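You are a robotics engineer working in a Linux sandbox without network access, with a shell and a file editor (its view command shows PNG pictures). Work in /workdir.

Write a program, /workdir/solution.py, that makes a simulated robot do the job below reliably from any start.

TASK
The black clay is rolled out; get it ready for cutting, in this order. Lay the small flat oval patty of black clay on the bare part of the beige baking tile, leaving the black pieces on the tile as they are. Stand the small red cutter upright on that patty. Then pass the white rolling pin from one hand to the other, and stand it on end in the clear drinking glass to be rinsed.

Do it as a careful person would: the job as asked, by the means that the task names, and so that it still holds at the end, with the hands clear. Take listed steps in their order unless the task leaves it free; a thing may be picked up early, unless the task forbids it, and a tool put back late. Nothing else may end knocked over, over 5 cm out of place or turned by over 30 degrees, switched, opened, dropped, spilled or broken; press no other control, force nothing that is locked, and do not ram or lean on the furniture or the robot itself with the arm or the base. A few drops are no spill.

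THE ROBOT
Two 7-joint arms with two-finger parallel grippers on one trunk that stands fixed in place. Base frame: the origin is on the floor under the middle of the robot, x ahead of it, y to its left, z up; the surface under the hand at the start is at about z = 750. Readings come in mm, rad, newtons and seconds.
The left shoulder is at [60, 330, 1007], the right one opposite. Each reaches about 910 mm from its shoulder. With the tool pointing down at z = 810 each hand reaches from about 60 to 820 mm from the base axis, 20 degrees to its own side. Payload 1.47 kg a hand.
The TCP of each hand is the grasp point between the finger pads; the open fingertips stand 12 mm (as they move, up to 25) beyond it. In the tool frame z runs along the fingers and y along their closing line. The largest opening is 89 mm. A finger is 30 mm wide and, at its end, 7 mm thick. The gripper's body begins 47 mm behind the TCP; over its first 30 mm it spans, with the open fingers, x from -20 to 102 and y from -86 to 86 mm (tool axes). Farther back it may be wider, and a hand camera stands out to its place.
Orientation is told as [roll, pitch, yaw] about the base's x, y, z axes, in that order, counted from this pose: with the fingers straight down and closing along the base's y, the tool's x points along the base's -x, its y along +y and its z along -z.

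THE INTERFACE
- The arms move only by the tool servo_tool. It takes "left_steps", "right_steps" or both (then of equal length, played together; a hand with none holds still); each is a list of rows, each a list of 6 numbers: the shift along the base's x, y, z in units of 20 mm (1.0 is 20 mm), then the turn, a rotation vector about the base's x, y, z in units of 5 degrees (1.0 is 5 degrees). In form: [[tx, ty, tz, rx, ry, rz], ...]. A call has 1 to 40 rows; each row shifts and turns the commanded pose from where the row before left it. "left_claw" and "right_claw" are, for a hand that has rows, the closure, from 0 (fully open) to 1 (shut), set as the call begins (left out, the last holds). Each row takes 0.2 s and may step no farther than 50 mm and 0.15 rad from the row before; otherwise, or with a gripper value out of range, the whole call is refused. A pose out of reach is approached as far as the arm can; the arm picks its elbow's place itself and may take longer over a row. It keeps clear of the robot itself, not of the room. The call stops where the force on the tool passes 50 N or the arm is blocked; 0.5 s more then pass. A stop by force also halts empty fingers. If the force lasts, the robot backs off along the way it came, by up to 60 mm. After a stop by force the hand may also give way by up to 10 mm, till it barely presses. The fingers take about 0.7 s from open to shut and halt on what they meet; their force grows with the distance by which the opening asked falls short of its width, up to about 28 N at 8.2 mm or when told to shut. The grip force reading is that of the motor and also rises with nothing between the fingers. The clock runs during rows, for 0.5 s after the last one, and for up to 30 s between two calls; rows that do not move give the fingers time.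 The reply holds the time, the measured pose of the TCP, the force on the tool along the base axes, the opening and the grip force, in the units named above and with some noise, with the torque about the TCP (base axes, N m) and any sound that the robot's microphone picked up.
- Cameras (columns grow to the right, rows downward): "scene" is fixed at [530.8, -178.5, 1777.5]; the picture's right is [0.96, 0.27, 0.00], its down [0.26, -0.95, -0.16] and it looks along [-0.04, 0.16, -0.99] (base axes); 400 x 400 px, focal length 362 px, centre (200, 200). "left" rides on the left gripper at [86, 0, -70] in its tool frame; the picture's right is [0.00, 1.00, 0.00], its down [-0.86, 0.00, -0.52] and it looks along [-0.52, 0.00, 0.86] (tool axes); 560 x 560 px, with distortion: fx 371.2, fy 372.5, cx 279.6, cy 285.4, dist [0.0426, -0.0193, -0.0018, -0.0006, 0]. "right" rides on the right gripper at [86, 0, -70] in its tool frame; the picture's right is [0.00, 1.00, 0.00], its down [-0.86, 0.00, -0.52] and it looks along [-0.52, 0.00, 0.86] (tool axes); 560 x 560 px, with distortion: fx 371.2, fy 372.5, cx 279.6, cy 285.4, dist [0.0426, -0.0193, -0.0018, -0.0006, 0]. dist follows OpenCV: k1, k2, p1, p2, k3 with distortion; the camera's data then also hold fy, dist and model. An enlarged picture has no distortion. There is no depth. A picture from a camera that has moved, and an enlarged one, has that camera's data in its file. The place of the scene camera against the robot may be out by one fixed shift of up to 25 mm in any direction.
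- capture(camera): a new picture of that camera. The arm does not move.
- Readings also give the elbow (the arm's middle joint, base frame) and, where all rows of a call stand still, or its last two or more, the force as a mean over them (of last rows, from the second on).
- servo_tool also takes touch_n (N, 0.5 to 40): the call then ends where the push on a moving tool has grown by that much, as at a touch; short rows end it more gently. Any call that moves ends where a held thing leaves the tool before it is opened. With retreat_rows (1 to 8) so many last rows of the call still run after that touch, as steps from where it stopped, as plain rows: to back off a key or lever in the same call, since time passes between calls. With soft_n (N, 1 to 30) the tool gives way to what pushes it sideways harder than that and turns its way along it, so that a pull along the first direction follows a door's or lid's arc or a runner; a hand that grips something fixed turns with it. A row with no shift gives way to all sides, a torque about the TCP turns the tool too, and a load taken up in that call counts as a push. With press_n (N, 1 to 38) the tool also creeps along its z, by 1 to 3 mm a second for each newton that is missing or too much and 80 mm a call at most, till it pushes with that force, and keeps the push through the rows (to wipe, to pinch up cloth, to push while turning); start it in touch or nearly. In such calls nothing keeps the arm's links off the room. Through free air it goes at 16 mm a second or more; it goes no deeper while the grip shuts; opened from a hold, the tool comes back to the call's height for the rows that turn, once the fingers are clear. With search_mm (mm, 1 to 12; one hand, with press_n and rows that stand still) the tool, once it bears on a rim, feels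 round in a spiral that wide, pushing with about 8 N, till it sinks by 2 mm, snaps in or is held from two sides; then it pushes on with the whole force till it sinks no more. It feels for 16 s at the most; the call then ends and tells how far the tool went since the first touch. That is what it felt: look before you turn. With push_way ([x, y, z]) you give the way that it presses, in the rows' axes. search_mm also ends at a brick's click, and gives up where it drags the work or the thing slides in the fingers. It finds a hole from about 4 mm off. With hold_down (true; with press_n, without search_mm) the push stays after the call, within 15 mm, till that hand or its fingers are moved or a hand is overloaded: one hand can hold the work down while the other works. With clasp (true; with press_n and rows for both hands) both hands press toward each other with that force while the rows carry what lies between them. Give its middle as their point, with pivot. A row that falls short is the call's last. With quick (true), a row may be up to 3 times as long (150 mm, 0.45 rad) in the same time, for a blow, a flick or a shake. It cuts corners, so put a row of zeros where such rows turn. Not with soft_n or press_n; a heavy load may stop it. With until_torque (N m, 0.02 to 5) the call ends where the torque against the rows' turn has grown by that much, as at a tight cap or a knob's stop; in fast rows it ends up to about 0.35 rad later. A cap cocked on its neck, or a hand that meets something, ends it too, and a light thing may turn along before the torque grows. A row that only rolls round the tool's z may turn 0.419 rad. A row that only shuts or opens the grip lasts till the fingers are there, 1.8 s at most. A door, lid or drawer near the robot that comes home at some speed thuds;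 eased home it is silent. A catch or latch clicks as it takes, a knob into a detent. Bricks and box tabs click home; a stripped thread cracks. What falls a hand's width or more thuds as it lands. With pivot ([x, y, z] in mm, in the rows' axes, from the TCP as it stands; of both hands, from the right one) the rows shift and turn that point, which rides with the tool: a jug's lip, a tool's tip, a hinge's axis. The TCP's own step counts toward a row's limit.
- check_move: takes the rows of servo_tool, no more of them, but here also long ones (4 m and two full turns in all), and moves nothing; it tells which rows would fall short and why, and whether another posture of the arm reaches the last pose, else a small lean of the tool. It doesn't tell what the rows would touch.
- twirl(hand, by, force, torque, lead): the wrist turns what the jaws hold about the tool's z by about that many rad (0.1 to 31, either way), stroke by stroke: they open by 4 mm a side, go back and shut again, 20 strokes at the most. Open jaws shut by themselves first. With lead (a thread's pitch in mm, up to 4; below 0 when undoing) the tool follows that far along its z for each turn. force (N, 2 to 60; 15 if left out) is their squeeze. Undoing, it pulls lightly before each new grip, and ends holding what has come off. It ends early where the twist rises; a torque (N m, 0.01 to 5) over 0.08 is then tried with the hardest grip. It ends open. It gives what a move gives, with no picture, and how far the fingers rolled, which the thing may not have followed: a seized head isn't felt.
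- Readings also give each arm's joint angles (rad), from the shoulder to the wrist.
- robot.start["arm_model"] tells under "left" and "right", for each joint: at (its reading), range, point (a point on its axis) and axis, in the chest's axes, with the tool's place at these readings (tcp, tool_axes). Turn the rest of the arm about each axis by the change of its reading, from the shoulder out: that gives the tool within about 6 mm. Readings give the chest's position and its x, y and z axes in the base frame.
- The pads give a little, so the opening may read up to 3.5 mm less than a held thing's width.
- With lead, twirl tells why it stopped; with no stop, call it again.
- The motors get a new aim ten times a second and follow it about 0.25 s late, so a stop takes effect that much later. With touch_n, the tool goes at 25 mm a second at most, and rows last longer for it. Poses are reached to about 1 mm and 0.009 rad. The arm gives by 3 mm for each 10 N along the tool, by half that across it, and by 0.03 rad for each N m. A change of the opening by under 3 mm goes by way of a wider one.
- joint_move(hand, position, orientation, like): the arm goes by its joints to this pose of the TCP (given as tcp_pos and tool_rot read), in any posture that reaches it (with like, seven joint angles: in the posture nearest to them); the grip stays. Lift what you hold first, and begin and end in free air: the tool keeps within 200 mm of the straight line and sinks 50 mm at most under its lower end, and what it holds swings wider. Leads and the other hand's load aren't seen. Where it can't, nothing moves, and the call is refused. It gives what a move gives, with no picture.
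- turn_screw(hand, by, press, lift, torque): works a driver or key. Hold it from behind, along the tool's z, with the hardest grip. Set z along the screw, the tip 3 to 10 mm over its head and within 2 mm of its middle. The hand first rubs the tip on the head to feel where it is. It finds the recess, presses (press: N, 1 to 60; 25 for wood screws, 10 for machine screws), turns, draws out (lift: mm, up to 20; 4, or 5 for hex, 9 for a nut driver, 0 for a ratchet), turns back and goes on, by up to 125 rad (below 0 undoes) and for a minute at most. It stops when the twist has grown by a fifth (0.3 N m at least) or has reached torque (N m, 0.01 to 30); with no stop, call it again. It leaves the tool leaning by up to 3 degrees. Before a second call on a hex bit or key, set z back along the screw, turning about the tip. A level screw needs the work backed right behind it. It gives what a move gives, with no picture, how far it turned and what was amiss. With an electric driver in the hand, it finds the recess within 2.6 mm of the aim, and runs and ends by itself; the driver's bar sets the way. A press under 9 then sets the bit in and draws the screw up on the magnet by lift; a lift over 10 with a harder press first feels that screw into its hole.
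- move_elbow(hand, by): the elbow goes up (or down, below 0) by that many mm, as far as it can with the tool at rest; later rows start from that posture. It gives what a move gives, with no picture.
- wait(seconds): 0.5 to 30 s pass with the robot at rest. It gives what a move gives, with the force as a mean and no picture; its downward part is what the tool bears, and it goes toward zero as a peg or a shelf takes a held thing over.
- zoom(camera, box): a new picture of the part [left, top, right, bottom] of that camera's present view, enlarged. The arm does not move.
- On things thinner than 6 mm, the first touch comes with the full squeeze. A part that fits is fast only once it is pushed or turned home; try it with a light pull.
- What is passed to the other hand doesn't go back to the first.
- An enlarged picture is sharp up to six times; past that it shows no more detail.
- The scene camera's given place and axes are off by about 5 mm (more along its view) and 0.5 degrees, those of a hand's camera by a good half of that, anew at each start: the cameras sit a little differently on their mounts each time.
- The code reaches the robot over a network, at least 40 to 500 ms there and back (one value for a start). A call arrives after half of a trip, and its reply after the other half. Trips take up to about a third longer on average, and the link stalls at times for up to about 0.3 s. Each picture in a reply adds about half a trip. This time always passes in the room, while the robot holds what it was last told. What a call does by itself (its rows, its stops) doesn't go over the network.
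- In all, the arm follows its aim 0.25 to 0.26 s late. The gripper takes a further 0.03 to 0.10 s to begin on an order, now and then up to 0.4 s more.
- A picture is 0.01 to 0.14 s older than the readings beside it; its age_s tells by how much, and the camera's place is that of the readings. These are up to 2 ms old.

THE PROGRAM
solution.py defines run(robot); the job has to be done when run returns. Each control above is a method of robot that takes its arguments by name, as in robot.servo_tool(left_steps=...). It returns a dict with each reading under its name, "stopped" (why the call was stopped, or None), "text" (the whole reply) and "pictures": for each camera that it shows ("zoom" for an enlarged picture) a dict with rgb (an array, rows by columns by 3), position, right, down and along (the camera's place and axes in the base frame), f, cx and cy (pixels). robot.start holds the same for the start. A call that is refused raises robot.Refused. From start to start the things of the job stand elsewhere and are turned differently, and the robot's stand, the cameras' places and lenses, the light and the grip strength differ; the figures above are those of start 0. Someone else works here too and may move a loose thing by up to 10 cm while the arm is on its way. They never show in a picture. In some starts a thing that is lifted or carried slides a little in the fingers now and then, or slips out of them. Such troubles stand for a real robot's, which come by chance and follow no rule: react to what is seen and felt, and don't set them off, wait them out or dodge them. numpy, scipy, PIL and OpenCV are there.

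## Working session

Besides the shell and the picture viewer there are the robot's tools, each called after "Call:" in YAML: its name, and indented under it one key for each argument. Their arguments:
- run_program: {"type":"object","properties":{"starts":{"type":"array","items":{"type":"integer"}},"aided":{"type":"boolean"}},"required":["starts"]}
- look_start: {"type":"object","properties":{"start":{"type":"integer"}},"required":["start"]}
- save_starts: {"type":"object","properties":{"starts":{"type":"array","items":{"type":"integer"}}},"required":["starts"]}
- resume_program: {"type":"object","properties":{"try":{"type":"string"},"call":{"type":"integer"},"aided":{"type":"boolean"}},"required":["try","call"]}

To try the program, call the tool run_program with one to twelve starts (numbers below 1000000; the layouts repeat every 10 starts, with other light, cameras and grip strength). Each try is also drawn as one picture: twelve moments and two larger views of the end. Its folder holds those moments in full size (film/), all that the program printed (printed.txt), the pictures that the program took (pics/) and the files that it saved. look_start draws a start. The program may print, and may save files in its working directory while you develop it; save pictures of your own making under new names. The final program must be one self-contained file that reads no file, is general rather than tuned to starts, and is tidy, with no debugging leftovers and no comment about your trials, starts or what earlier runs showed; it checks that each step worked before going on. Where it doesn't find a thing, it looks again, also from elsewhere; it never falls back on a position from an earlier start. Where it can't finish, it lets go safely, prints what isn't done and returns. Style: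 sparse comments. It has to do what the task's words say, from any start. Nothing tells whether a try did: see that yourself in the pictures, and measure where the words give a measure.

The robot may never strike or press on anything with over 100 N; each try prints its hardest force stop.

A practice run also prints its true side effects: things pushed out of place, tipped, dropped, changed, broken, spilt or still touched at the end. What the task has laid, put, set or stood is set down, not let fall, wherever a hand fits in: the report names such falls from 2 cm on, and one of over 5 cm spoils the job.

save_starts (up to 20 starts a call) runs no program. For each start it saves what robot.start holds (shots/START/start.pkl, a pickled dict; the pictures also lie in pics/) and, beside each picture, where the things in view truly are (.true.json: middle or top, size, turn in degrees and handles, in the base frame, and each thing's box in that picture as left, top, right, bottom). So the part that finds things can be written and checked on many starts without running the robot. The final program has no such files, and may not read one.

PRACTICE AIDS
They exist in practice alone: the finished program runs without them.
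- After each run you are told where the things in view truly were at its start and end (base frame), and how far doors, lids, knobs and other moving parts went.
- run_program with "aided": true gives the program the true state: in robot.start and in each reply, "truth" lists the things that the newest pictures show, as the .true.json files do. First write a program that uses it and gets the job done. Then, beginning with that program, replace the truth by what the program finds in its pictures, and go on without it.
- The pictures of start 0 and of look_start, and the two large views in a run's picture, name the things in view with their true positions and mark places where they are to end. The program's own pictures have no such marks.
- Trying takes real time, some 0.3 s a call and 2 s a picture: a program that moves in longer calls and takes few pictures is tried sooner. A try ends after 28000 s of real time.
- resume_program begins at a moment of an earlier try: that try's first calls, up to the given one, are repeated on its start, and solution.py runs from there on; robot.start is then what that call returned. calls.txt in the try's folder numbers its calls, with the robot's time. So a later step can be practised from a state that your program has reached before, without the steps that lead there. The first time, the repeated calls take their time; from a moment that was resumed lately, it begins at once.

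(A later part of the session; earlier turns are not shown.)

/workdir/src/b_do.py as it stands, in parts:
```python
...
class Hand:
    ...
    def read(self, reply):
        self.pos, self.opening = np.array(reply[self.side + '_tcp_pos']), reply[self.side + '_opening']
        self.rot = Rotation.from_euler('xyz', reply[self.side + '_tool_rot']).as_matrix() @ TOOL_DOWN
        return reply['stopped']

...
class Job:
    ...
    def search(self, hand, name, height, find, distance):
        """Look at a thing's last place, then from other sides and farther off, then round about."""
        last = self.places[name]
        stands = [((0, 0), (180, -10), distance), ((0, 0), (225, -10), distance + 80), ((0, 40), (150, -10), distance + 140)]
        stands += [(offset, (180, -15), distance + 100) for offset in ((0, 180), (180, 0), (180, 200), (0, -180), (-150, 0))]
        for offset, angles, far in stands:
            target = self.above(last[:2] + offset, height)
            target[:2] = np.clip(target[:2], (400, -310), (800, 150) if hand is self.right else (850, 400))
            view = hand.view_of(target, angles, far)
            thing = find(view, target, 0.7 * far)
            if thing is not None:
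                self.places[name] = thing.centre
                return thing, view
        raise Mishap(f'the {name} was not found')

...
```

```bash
        hand.move(self.above(patty.centre - 30 * level(yaw), 66), (yaw, 0), step=15)
        patty = find_patty(hand.look(), patty.centre, 30)
        if patty is None:
            self.put_back(hand)
            raise Mishap('the patty is not where it was')
        top = self.above(patty.centre, TILE_HEIGHT + PATTY_HEIGHT)
        tilt = 0.0
        for gap, step in ((16, 10), (5, 4), (1.7, 2)):
            held = self.cutter_in_hand(held)
            lean = np.degrees(np.arctan2(held.axes[0, 2], -held.axes[2, 2]))
            tilt = np.clip(lean, -20, 20) if abs(lean) > 5 else 0.0
            angles = (hand_yaw(patty.heading) if skew(patty.heading, yaw) > 12 else yaw, tilt)
            goal = top + (gap + CUTTER_HEIGHT / 2) * UP - tool_axes(angles) @ held.centre
            if gap > 2:
                hand.move(goal + hand.aim - hand.pos, angles, step=step, rest=2)
        hand.home_in(goal + 1.2 * UP, within=0.6)
        hand.move(at_height(hand.aim, hand.aim[2] + goal[2] - hand.pos[2]), angles, rest=3)
        self.release(hand, 21)
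        self.places['cutter'] = top

    def cutter_on_patty(self):
        top = self.above(self.patty.centre, TILE_HEIGHT + PATTY_HEIGHT)
        spot = find_red_spot(self.right.look(), top + 9 * UP, 30)
        if spot is None or apart(spot.centre, top) > 25:
            return False
        cutter = self.measure_cutter(spot.centre)
        if cutter is None:
            return False
        along, across, height = (cutter.centre - top) @ turn('z', self.patty.heading)
        return cutter.axes[2, 2] > 0.975 and abs(height - CUTTER_HEIGHT / 2) < 3 and np.hypot(along / 14, across / 5) < 1

    # ---- the rolling pin

    def pick_pin(self, hand):
        """Take the lying pin near its middle. Gives how far the middle is along the tool's x."""
        pin, view = self.search(hand, 'pin', PIN_RADIUS, find_pin, 340)
        yaw = hand_yaw(pin.heading)
        choices = [(yaw, shift, opening, 6 * abs(shift) + 15 * (46 - opening))
                   for shift in (0, -10, 10, -20, 20, -30) for opening in (46, 40)]
        shift, yaw, opening = self.best_grasp(view, pin.centre, choices)
        hand.travel(self.above(pin.centre + shift * level(yaw), 110), (yaw, 0))
        hand.grip(opening)
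        hand.move(self.above(hand.aim, 66), step=15)
        seen = find_pin(hand.look(), pin.centre, 60, pin.heading)
        if seen is not None:
            along, across, _ = (seen.centre - pin.centre) @ turn('z', yaw)
        if seen is None or abs(along) > 28 or abs(across) > 8 or skew(seen.heading, pin.heading) > 5:
            raise Mishap('the rolling pin is not where it was')
        grasp = pin.centre + shift * level(yaw) + across * level(yaw + 90)
        hand.move(at_height(grasp, hand.aim[2]) + hand.aim - hand.pos)
        hand.shift((self.table + fingertip(28) + 2.5 - hand.pos[2]) * UP, step=4, touch=3)
        if hand.pos[2] > self.table + fingertip(28) + 10:
            raise Mishap('something is in the way of the fingers')
        hand.source = hand.pos, hand.angles
        hand.grip(33)
        hand.grip(0)
        self.check_pin_held(hand)
        held = (at_height(pin.centre, self.table + PIN_RADIUS) - hand.pos) @ hand.rot * [1, 0, 1]
        hand.shift(30 * UP, step=6)
        self.check_pin_held(hand)
        return held

    @staticmethod
    def check_pin_held(hand):
        if not 22 < hand.opening < 32:
            raise Mishap('the rolling pin is not between the fingers')

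    def pass_pin(self):
        giver, taker = self.right, self.left
        held = self.pick_pin(giver)
        giver.move(self.above(giver.aim, 140), step=15)
        middle = self.above(self.HANDOVER, 190)
        giver.move(self.above((520, -200), 180), (giver.angles[0] / 2 + self.GIVER[0] / 2, 20))
        giver.move(middle - tool_axes(self.GIVER) @ held, self.GIVER)
        self.check_pin_held(giver)

        taker.face(middle + 70 * UP, (self.TAKER[0], -62), 260)
        taker.grip(70)
        for _ in range(3):
            pivot = giver.pos + giver.rot[:, 2] * held[2]
            top, axis, clearness = find_pin_top(taker.look(), pivot, PIN_LENGTH / 2 - held[0], np.arange(-24, 25, 1.5))
            lean = np.degrees(np.arcsin(axis @ level(self.GIVER[0])))
            if clearness < 0.45:
                raise Mishap('the top of the rolling pin was not found')
            if abs(lean) < 3.5:
                break
            giver.move(giver.aim, giver.angles - [0, lean], step=10)
        grasp, way = top - self.GRIP_BELOW_TOP * axis, tool_axes(self.TAKER)[:, 2]
        taker.travel(grasp - 100 * way + 10 * UP, self.TAKER)
        taker.move(grasp - 55 * way)
        if taker.move(grasp + taker.aim - taker.pos, step=5, touch=4):
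            raise Mishap('the rolling pin is in the way of the fingers')
        taker.grip(36)
        taker.grip(0)
        self.check_pin_held(taker)
        giver.grip(75)
        giver.source, taker.source = None, (None, taker.angles)
        giver.shift(-90 * giver.rot[:, 2], step=15)
        giver.move(self.above((500, -170), 230), (90, 45))

    def stand_pin(self, tilt, drop):
        """Lower the upright pin, whose foot hangs by drop under the fingers, on to the floor of the glass."""
        hand = self.left
        clear = GLASS_HEIGHT + drop + 32
        hand.move(self.above(hand.aim, clear), step=12)
        for _ in range(4):
            self.check_pin_held(hand)
            glass = self.above(self.places['glass'], GLASS_HEIGHT)
            bearing = hand.bearing(glass)
            hand.move(self.above(glass - 75 * level(bearing), clear), (180 + bearing, tilt), step=20)
            rim = find_rim(hand.look(), glass, 130)
            if rim is None:
                self.search_glass(clear)
                continue
            self.places['glass'] = rim.centre
            if apart(rim.centre, glass) > 40:
                continue
            hand.move(self.above(rim.centre, clear - 14), step=15, rest=2)
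            again = find_rim(hand.look(), rim.centre, 12, least=0.25)
            if again is None or apart(again.centre, rim.centre) > 6:
                hand.move(self.above(hand.aim, clear))
                continue
            floor = self.table + GLASS_FLOOR + drop
            hand.shift(at_height(rim.centre - hand.pos, 0))
            touched = hand.move(at_height(hand.aim, floor + 22), step=5, touch=2.5)
            touched = touched or hand.move(at_height(hand.aim, floor - 22), step=1.5, touch=2)
            if touched and hand.pos[2] < floor + 35:
                break
            hand.move(self.above(hand.aim, clear), step=12)
        else:
            raise Mishap('the rolling pin could not be brought into the glass')
        hand.grip(34)
        hand.grip(70)
        hand.source = None
        hand.shift(-90 * hand.rot[:, 2], step=10)

    def search_glass(self, clear):
        self.search(self.left, 'glass', GLASS_HEIGHT, find_rim, clear + 30)

    def pin_in_glass(self):
        hand = self.left
        glass = self.above(self.places['glass'], GLASS_HEIGHT)
        for off in (0, -25):
            view = hand.view_of(glass + 60 * UP, (180 + hand.bearing(glass) + off, -52), 330)
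            rim = find_rim(view, glass, 40, least=0.35)
            if rim is not None:
                _, _, clearness = find_pin_top(view, self.above(rim.centre, GLASS_FLOOR), PIN_LENGTH, np.arange(-26, 27))
                if clearness > 0.55:
                    return True
        return False

    # ---- the whole

    def put_back(self, hand):
        """Set down what the hand still holds, open it and lift it clear."""
        if hand.source is not None and hand.source[0] is not None:
            point, angles = hand.source
            hand.rise_to(self.table + 64)
            hand.move(at_height(point, max(hand.aim[2], self.table + 64)), angles, step=20)
            hand.move(at_height(point, point[2] + 25), step=15)
            hand.move(point, step=2, touch=2.5)
            hand.grip(hand.opening + 10)
        hand.source = None
        hand.rise_to(self.table + 85)

    def attempt(self, action, done, tries):
        for _ in range(tries):
            try:
                action()
                if done():
                    return True
            except (Mishap, self.right.robot.Refused) as trouble:
                print('Trying again:', trouble)
                for hand in (self.left, self.right):
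                    self.put_back(hand)
        return False

    def check_patty(self):
        self.patty = self.patty_on_tile()
        return self.patty is not None

    def rinse_pin(self):
        self.pass_pin()
        self.stand_pin(self.TAKER[1], PIN_LENGTH - self.GRIP_BELOW_TOP)

    def work(self):
        steps = [('look over the table', self.survey, lambda: True, 2),
                 ('lay the patty on the tile', self.lay_patty, self.check_patty, 5),
                 ('stand the cutter on the patty', self.stand_cutter, lambda: self.check_patty() and self.cutter_on_patty(), 6),
                 ('pass the rolling pin and stand it in the glass', self.rinse_pin, self.pin_in_glass, 4)]
        for i, (_, action, done, tries) in enumerate(steps):
            if not self.attempt(action, done, tries):
                print('Not done:', '; '.join(step[0] for step in steps[i:]))
                break
        else:
            print('Done.')
        self.left.travel(self.LEFT_REST, (180, 0))
        self.right.travel(self.RIGHT_REST, (180, 0))


def run(robot):
    Job(robot).work()
E
python3 - <<'E'
s=open('/workdir/src/a_see.py').read()
s=s.replace("    return min(found, key=lambda b: abs(b.area - 160)).centre if found else None","    return min(found, key=lambda b: abs(b.area - 160), default=None)")
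s=s.replace("    return centre if share > least else None","    return Patch(centre, GLASS_RADIUS) if share > least else None")
open('/workdir/src/a_see.py','w').write(s)
E
cat > c_dev.py <<'E'


# ================= dev wrapper
import functools, time as _t
np.set_printoptions(precision=1, suppress=True, linewidth=250)
_log = open('log.txt', 'w', buffering=1)
_T = {}
_NAMES = ('black clay patty', 'red dot cutter', 'rolling pin', 'rinse glass')
def _fmt(x):
    if isinstance(x, Cutter): return 'C%s t%.0f e%.0f m%.2f' % (x.centre, np.degrees(np.arccos(np.clip(abs(x.axes[2, 2]), -1, 1))), heading_of(x.axes[:, 0]) % 180, x.misfit)
    if isinstance(x, (Thing, Patch)): return '%s/%.0f' % (x[0], x[1])
    if isinstance(x, Blob): return '%s a%.0f' % (x.centre, x.area)
    if isinstance(x, tuple): return '(' + ', '.join(_fmt(y) for y in x) + ')'
    if isinstance(x, float): return '%.2f' % x
    if isinstance(x, View): return 'view'
    return str(x)
def _wrap(owner, name):
    f = owner[name] if isinstance(owner, dict) else getattr(owner, name)
    @functools.wraps(f)
    def g(*a, **k):
        try: r = f(*a, **k)
        except Exception as e:
            print('  !', name, repr(e)[:150], file=_log); raise
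        print('  *', name, _fmt(r), file=_log); return r
    if isinstance(owner, dict): owner[name] = g
    else: setattr(owner, name, g)
for _n in 'calibrate find_patty find_bare_tile find_red_spot find_cutter find_held_cutter find_pin find_pin_top find_rim'.split(): _wrap(globals(), _n)
for _n in 'best_grasp pick_cutter cutter_in_hand cutter_on_patty pick_pin pin_in_glass lay_patty set_cutter pass_pin stand_pin'.split(): _wrap(Job, _n)
class _Proxy:
    def __init__(s, r): s.r = r; s.start = r.start; s.Refused = r.Refused; s.n = 0; s.shown = {}
    def __getattr__(s, name):
        def call(**k):
            try: L = getattr(s.r, name)(**k)
            except s.r.Refused as e:
                print('REFUSED', name, str(e)[:200], file=_log); raise
            s.n += 1; h = k.get('hand') or k.get('camera') or ('left' if 'left_steps' in k else 'right'); ch = []
            for t in L.get('truth', []):
                if t['name'] in _NAMES:
                    _T[t['name']] = t; d = (t['centre'], t.get('tilt'))
                    if s.shown.get(t['name']) != d: s.shown[t['name']] = d; ch.append('%s%s t%s' % (t['name'].split()[-1], np.array(d[0]).astype(int), d[1]))
            if name in ('capture', 'zoom', 'wait'):
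                if name != 'wait' or ch: print(s.n, name, h, *ch, file=_log)
            else: print(s.n, name[:5], h[0], np.array(L[h + '_tcp_pos']), 'o%.1f' % L[h + '_opening'], 'e%.0f' % L[h + '_elbow'][1], (L['stopped'] or '')[:90], *ch, file=_log)
            return L
        return call
_run = run
def run(robot):
    p = _Proxy(robot)
    _run(p)
E
cat > ../tmp/build.sh <<'E'
cd /workdir/src; if [ "$1" = final ]; then cat a_see.py b_do.py > ../solution.py; else cat a_see.py b_do.py c_dev.py $1 > ../solution.py; fi; cd /workdir; python3 -m py_compile solution.py && wc -l solution.py
E
sh ../tmp/build.sh; cd /workdir/tmp; cat > t4.py <<'E'
import pickle,numpy as np,kin
exec(open('../src/a_see.py').read()+open('../src/b_do.py').read())
np.set_printoptions(precision=2,suppress=True,linewidth=200)
class R: start=kin.S
J=Job(R)
def face(pt,a,d): return np.array(pt,float)-tool_axes(a)@(CAMERA+d*CAMERA_AXES[:,2]),a
def seq(h,L):
    last=None
    for p,a in L:
        q=h.posture(np.array(p,float),a); t,Rr,pts=kin.fk(h.side,q); s=''
        if last is not None:
            F=[kin.fk(h.side,last+(q-last)*u) for u in np.linspace(0,1,11)]; s='sink %.0f elbow %.0f wrist %.0f'%(min(F[0][0][2],F[-1][0][2])-min(f[0][2] for f in F),min(f[2][3][1] for f in F),min(f[2][5][1] for f in F))
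        print(np.round(p),a,q,'err %.1f'%np.linalg.norm(t-p),s); last=q
seq(J.right,[(J.RIGHT_REST,(180,0))]+[face([*p,750],a,d) for p,a,d in J.RIGHT_SURVEY]+[face([400,-257,753],(180,-10),250),([396,-257,835],(190,0)),face([437,-145,756],(180,-10),220),face([437,-145,756],(150,-15),290),face([524,-243,759],(225,-3),185),face([524,-243,759],(135,-3),185),([524,-243,835],(250,0)),face([430,-330,764],(180,-10),340),face([400,-330,764],(130,-10),420),face([400,-330,764],(225,-10),480),([500,-170,980],(90,45)),(J.RIGHT_REST,(180,0))])
seq(J.left,[(J.LEFT_REST,(180,0))]+[face([*p,750],a,d) for p,a,d in J.LEFT_SURVEY]+[(J.LEFT_REST,(180,0)),face([566,11,1010],(150,-62),260),([519,38,1120],(150,-33)),face([670,180,900],(166,-52),330),face([808,326,900],(180,-52),330)])
E
python3 t4.py
```

```text
1035 solution.py
[ 470 -230 1050] (180, 0) [ 0.   -0.2   0.22  2.01  0.04  1.33  0.2 ] err 0.1 
[ 574. -220. 1073.] (180, -15) [ 0.   -0.05  0.23  1.87 -0.06  1.07  0.25] err 0.1 sink 0 elbow -319 wrist -245
[ 520. -211.  979.] (250, -22) [-0.   -0.11  0.12  2.2   0.45  0.92 -1.36] err 0.1 sink 0 elbow -324 wrist -287
[ 516. -200.  942.] (180, -36) [-0.   -0.23  0.26  2.6  -0.57  0.18  0.8 ] err 0.1 sink 0 elbow -324 wrist -287
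[ 541. -277.  960.] (110, -5) [ 0.    0.04  0.15  2.02 -0.1   1.07  1.42] err 0.1 sink 0 elbow -322 wrist -272
[ 578. -220.  920.] (170, 0) [ 0.    0.25  0.23  1.88 -0.06  1.02  0.43] err 0.1 sink 0 elbow -322 wrist -272
[ 417. -257.  902.] (180, -10) [ 0.   -0.39  0.22  2.67  0.08  0.69  0.16] err 0.1 sink 0 elbow -318 wrist -269
[ 396 -257  835] (190, 0) [ 0.   -0.19  0.22  2.67  0.07  0.66 -0.01] err 0.1 sink 0 elbow -318 wrist -269
[ 444. -145.  877.] (180, -10) [ 0.   -0.12  0.48  2.49 -0.04  0.61  0.51] err 0.1 sink 0 elbow -318 wrist -269
[ 450. -153.  945.] (150, -15) [ 0.   -0.23  0.5   2.37 -0.15  0.84  1.11] err 0.1 sink 0 elbow -306 wrist -182
[ 527. -240.  848.] (225, -3) [-0.    0.16  0.18  2.23 -0.    0.71 -0.6 ] err 0.1 sink 0 elbow -320 wrist -262
[ 527. -246.  848.] (135, -3) [ 0.    0.17  0.19  2.22 -0.11  0.73  1.06] err 0.1 sink 0 elbow -320 wrist -262
[ 524 -243  835] (250, 0) [ 0.    0.2   0.19  2.21 -0.06  0.74 -1.  ] err 0.1 sink 0 elbow -320 wrist -260
[ 480. -330.  997.] (180, -10) [ 0.   -0.32 -0.    2.32 -0.    0.96 -0.  ] err 0.1 sink 0 elbow -330 wrist -330
[ 450. -390. 1072.] (130, -10) [-0.   -0.39 -0.07  2.16 -0.16  1.25  0.85] err 0.1 sink 0 elbow -334 wrist -356
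[ 471. -259. 1128.] (225, -10) [ 0.   -0.31  0.09  1.93  0.14  1.38 -0.72] err 0.1 sink 0 elbow -334 wrist -356
[ 500 -170  980] (90, 45) [-0.   -0.03  0.02  2.19  0.88  1.16  1.14] err 0.1 sink 0 elbow -329 wrist -322
[ 470 -230 1050] (180, 0) [ 0.   -0.2   0.22  2.01  0.04  1.33  0.2 ] err 0.1 sink 0 elbow -329 wrist -322
[ 480  250 1100] (180, 0) [ 0.   -0.17  0.17  1.84  0.03  1.47  0.16] err 0.1 
[ 669.  230. 1062.] (150, -35) [ 0.    0.09  0.11  1.89  0.38  0.63 -0.66] err 0.1 sink 0 elbow 321 wrist 262
[ 707.  350. 1097.] (180, -22) [-0.    0.29 -0.04  1.43  0.03  1.04 -0.05] err 0.1 sink 0 elbow 324 wrist 284
[ 705.  168. 1067.] (230, -20) [ 0.01  0.72  0.71  0.91 -0.79  1.59  1.41] err 0.1 sink 4 elbow 293 wrist 143
[707. 150. 979.] (180, -20) [ 0.    0.47  0.37  1.52 -0.36  0.87  0.5 ] err 0.1 sink 0 elbow 293 wrist 140
[ 480  250 1100] (180, 0) [ 0.   -0.17  0.17  1.84  0.03  1.47  0.16] err 0.1 sink 0 elbow 310 wrist 186
[ 469.   67. 1124.] (150, -62) [ 0.01 -0.59  0.66  2.5   1.28  0.12 -0.94] err 0.1 sink 0 elbow 299 wrist 133
[ 519   38 1120] (150, -33) [ 0.   -0.22  0.52  2.04  0.15  0.73 -0.06] err 0.1 sink 0 elbow 299 wrist 126
[ 558.  208. 1097.] (166, -52) [ 0.   -0.4   0.27  2.48  0.4   0.15 -0.31] err 0.1 sink 0 elbow 304 wrist 133
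[ 692.  326. 1097.] (180, -52) [ 0.    0.02  0.    2.09 -0.03  0.12  0.03] err 0.1 sink 0 elbow 316 wrist 243
```

```bash
cd /workdir; python3 - <<'E'
s=open('src/b_do.py').read()
s=s.replace("((0, 0), (130, -10), distance + 80), ((0, 0), (225, -10), distance + 140)]","((0, 0), (225, -10), distance + 80), ((0, 40), (150, -10), distance + 140)]")
s=s.replace("np.clip(target[:2], (400, -330),","np.clip(target[:2], (400, -310),")
open('src/b_do.py','w').write(s)
E
sh tmp/build.sh; wc -l src/*
```

```text
1035 solution.py
  438 src/a_see.py
  548 src/b_do.py
   49 src/c_dev.py
 1035 total
```

Call:
run_program:
  starts: [14]
  aided: true

```text
start 14: the program ran to its end; ended at 156 s after 114 calls; force stops 0; side effects: none; picture: runs/013_start14/film.png
truly, at the start (base frame, mm): black clay patty middle [396.0, -207.0, 753.0]; baking tile top [437.0, -95.0, 756.0], turned -90.0 degrees; red dot cutter middle [524.0, -193.0, 756.0], turned -90.0 degrees; rolling pin middle [475.0, -324.0, 764.0], turned -2.0 degrees; rinse glass middle [670.0, 180.0, 796.0], turned -90.0 degrees; daisy charm middle [391.0, 27.0, 758.0], turned -90.0 degrees; daisy charm middle [374.0, 24.0, 758.0], turned -90.0 degrees; oval steel scraper middle [395.0, -251.0, 752.0], turned 8.0 degrees; daisy charm middle [356.0, 25.0, 758.0], turned -90.0 degrees; two-flower charm middle [409.0, 21.0, 758.0], turned -160.0 degrees; daisy charm middle [392.0, 10.0, 758.0], turned -90.0 degrees; daisy charm middle [375.0, 6.0, 758.0], turned -90.0 degrees; daisy charm middle [357.0, 6.0, 758.0], turned -90.0 degrees; daisy charm middle [341.0, 13.0, 758.0], turned -90.0 degrees; two-flower charm middle [411.0, 3.0, 758.0], turned -80.0 degrees; plain black clay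 disc middle [433.0, 15.0, 758.0]
truly, at the end (base frame, mm): black clay patty middle [460.0, -81.0, 759.0]; baking tile top [437.0, -95.0, 756.0], turned -90.0 degrees; red dot cutter middle [524.0, -193.0, 756.0], turned -90.0 degrees; rolling pin middle [475.0, -324.0, 764.0], turned -2.0 degrees; rinse glass middle [670.0, 180.0, 796.0], turned -90.0 degrees; yellow dot cutter middle [531.0, -216.0, 756.0], turned -105.0 degrees; dark purple clay offcut middle [586.0, -153.0, 775.0]; oval steel scraper middle [395.0, -251.0, 752.0], turned 8.0 degrees; lilac clay crumb middle [578.0, -260.0, 751.0], turned -90.0 degrees; wrapped purple clay block middle [592.0, -161.0, 760.0], turned -86.0 degrees; white clay offcut middle [540.0, -91.0, 754.0]; daisy charm middle [371.0, -79.0, 758.0], turned -90.0 degrees; resin brush middle [645.0, -270.0, 755.0], turned 88.0 degrees; orange ring cutter middle [562.0, -386.0, 755.0], turned -90.0 degrees; ball stylus middle [520.0, -403.0, 755.0], turned 41.0 degrees; baking tile middle [414.0, -61.0, 753.0], turned -90.0 degrees
truly, parts that move: clay scale tare button slides from 0 (shut) to 2 (open) mm: -0 at the start, -0 to -0 on the way, -0 at the end; UV lamp start key slides from 0 (shut) to 2 (open) mm: -0 at the start, -0 to -0 on the way, -0 at the end
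Trying again: the patty is not where it was
Trying again: the patty is not where it was
Trying again: the patty is not where it was
Trying again: the patty is not where it was
Not done: lay the patty on the tile; stand the cutter on the patty; pass the rolling pin and stand it in the glass
```

```bash
cd /workdir; d=$(ls -d runs/*_start14 | tail -1); echo $d; cut -c1-150 $d/log.txt | sed 's/  */ /g' | awk 'NR>45'
```

```text
runs/013_start14
 * find_rim [669.6 179.9 840.9]/38
30 joint l [ 480.4 249.2 1100. ] o88.7 e316 
31 joint r [ 417.3 -207.8 902. ] o89.1 e-312 
33 capture right
 * find_patty [ 395.7 -207.6 752.9]/-170
 * best_grasp (0, 190.06, 30)
34 joint r [ 396. -206.8 834.2] o89.1 e-312 
35 servo r [ 395.7 -207.6 834.8] o29.5 e-313 
36 servo r [ 396. -207.8 814.7] o29.5 e-312 
38 capture right
 * find_patty [ 395.7 -207.4 752.9]/-170
39 servo r [ 395.6 -207.7 789. ] o29.5 e-310 
41 capture right
 * find_patty [ 395.8 -207.3 752.9]/-171
42 servo r [ 395.7 -207.6 789.3] o29.5 e-310 
43 servo r [ 396.1 -206.8 775.7] o29.5 e-312 
44 servo r [ 396.1 -206.8 775.9] o18.9 e-312 
45 servo r [ 395.2 -206.7 812.4] o18.4 e-311 patty[ 395 -207 790] tNone
46 servo r [483.5 -91.1 815.9] o18.4 e-291 patty[483 -91 793] tNone
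47 wait right patty[483 -92 793] tNone
48 capture right
 * find_bare_tile None
49 servo r [483.7 -91.2 840.4] o18.4 e-291 patty[484 -91 817] tNone
50 joint r [456.3 -98.6 905.2] o18.4 e-305 patty[460 -99 883] tNone
52 capture right
 * find_bare_tile [459.7 -80.5 755.9]/32
53 joint r [459.5 -80.5 834.9] o18.4 e-299 patty[459 -81 812] tNone
54 servo r [459.5 -80.7 795.1] o18.4 e-298 patty[459 -81 772] tNone
55 servo r [460.1 -80.9 781.7] o18.4 e-297 patty[460 -81 759] tNone
56 servo r [460.1 -80.9 781.7] o28.4 e-297 
57 servo r [459.6 -81. 801.4] o28.4 e-297 
58 servo r [459. -80.9 834.7] o28.4 e-299 
 * lay_patty None
59 joint r [466.2 -80.6 877.6] o28.4 e-300 
61 capture right
 * find_patty [459.4 -81. 758.9]/-170
 * find_bare_tile None
62 joint r [473.3 -88.4 945.1] o28.4 e-301 
64 capture right
 * find_patty [459.7 -81.2 758.9]/-170
 * find_bare_tile [ 458.7 -114.5 755.9]/35
65 joint r [477.2 -80.2 902. ] o28.4 e-300 
67 capture right
 * find_patty [456.9 -81. 752.9]/-170
 * best_grasp (0, 190.25, 30)
68 joint r [456.9 -79.9 834.9] o28.4 e-300 
69 servo r [456.7 -80.4 834.7] o30.4 e-298 
70 servo r [456.7 -80.8 815.2] o30.4 e-297 
72 capture right
 * find_patty [455.8 -81.7 752.9]/-170
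73 servo r [454.9 -81.7 788.5] o30.4 e-297 
75 capture right
 * find_patty None
 ! lay_patty Mishap('the patty is not where it was')
76 servo r [455.6 -81.7 834.6] o30.4 e-302 
77 joint r [474.5 -81.5 902.8] o30.4 e-301 
79 capture right
 * find_patty [457.4 -81.3 752.9]/-170
 * best_grasp (0, 189.95, 30)
80 joint r [456.5 -81.6 834.5] o30.4 e-298 
81 servo r [456.9 -81.5 835.1] o30.4 e-296 
82 servo r [457.6 -81. 815.5] o30.4 e-299 
84 capture right
 * find_patty [455.8 -81.5 752.9]/-170
85 servo r [455.7 -81.5 789.1] o30.4 e-296 
87 capture right
 * find_patty None
 ! lay_patty Mishap('the patty is not where it was')
88 servo r [455.1 -82. 835.3] o30.4 e-300 
89 joint r [474.2 -81.9 901.8] o30.4 e-301 
91 capture right
 * find_patty [457.3 -81.1 752.9]/-170
 * best_grasp (0, 190.01, 30)
92 joint r [457.2 -80.7 834.7] o30.4 e-297 
93 servo r [457.1 -81.1 834.7] o30.4 e-297 
94 servo r [457.3 -81.5 814.8] o30.4 e-299 
96 capture right
 * find_patty [455.8 -81.6 752.9]/-171
97 servo r [455.9 -81.8 789.2] o30.4 e-298 
99 capture right
 * find_patty None
 ! lay_patty Mishap('the patty is not where it was')
100 servo r [455.5 -82.3 835.6] o30.4 e-299 
101 joint r [474.8 -81. 902.3] o30.4 e-299 
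103 capture right
 * find_patty [457.2 -81.2 752.9]/-170
 * best_grasp (0, 189.89, 30)
104 joint r [456.9 -81.3 835. ] o30.4 e-303 
105 servo r [457. -81.2 835.1] o30.4 e-303 
106 servo r [457.4 -81.7 815.2] o30.4 e-299 
108 capture right
 * find_patty [455.7 -81.6 752.9]/-170
109 servo r [455.4 -82. 789.1] o30.4 e-296 
111 capture right
 * find_patty None
 ! lay_patty Mishap('the patty is not where it was')
112 servo r [455.8 -81.7 835.1] o30.4 e-300 
113 joint l [ 479.9 250. 1100.1] o88.7 e322 
114 joint r [ 469.8 -230. 1050.3] o30.4 e-319 
```

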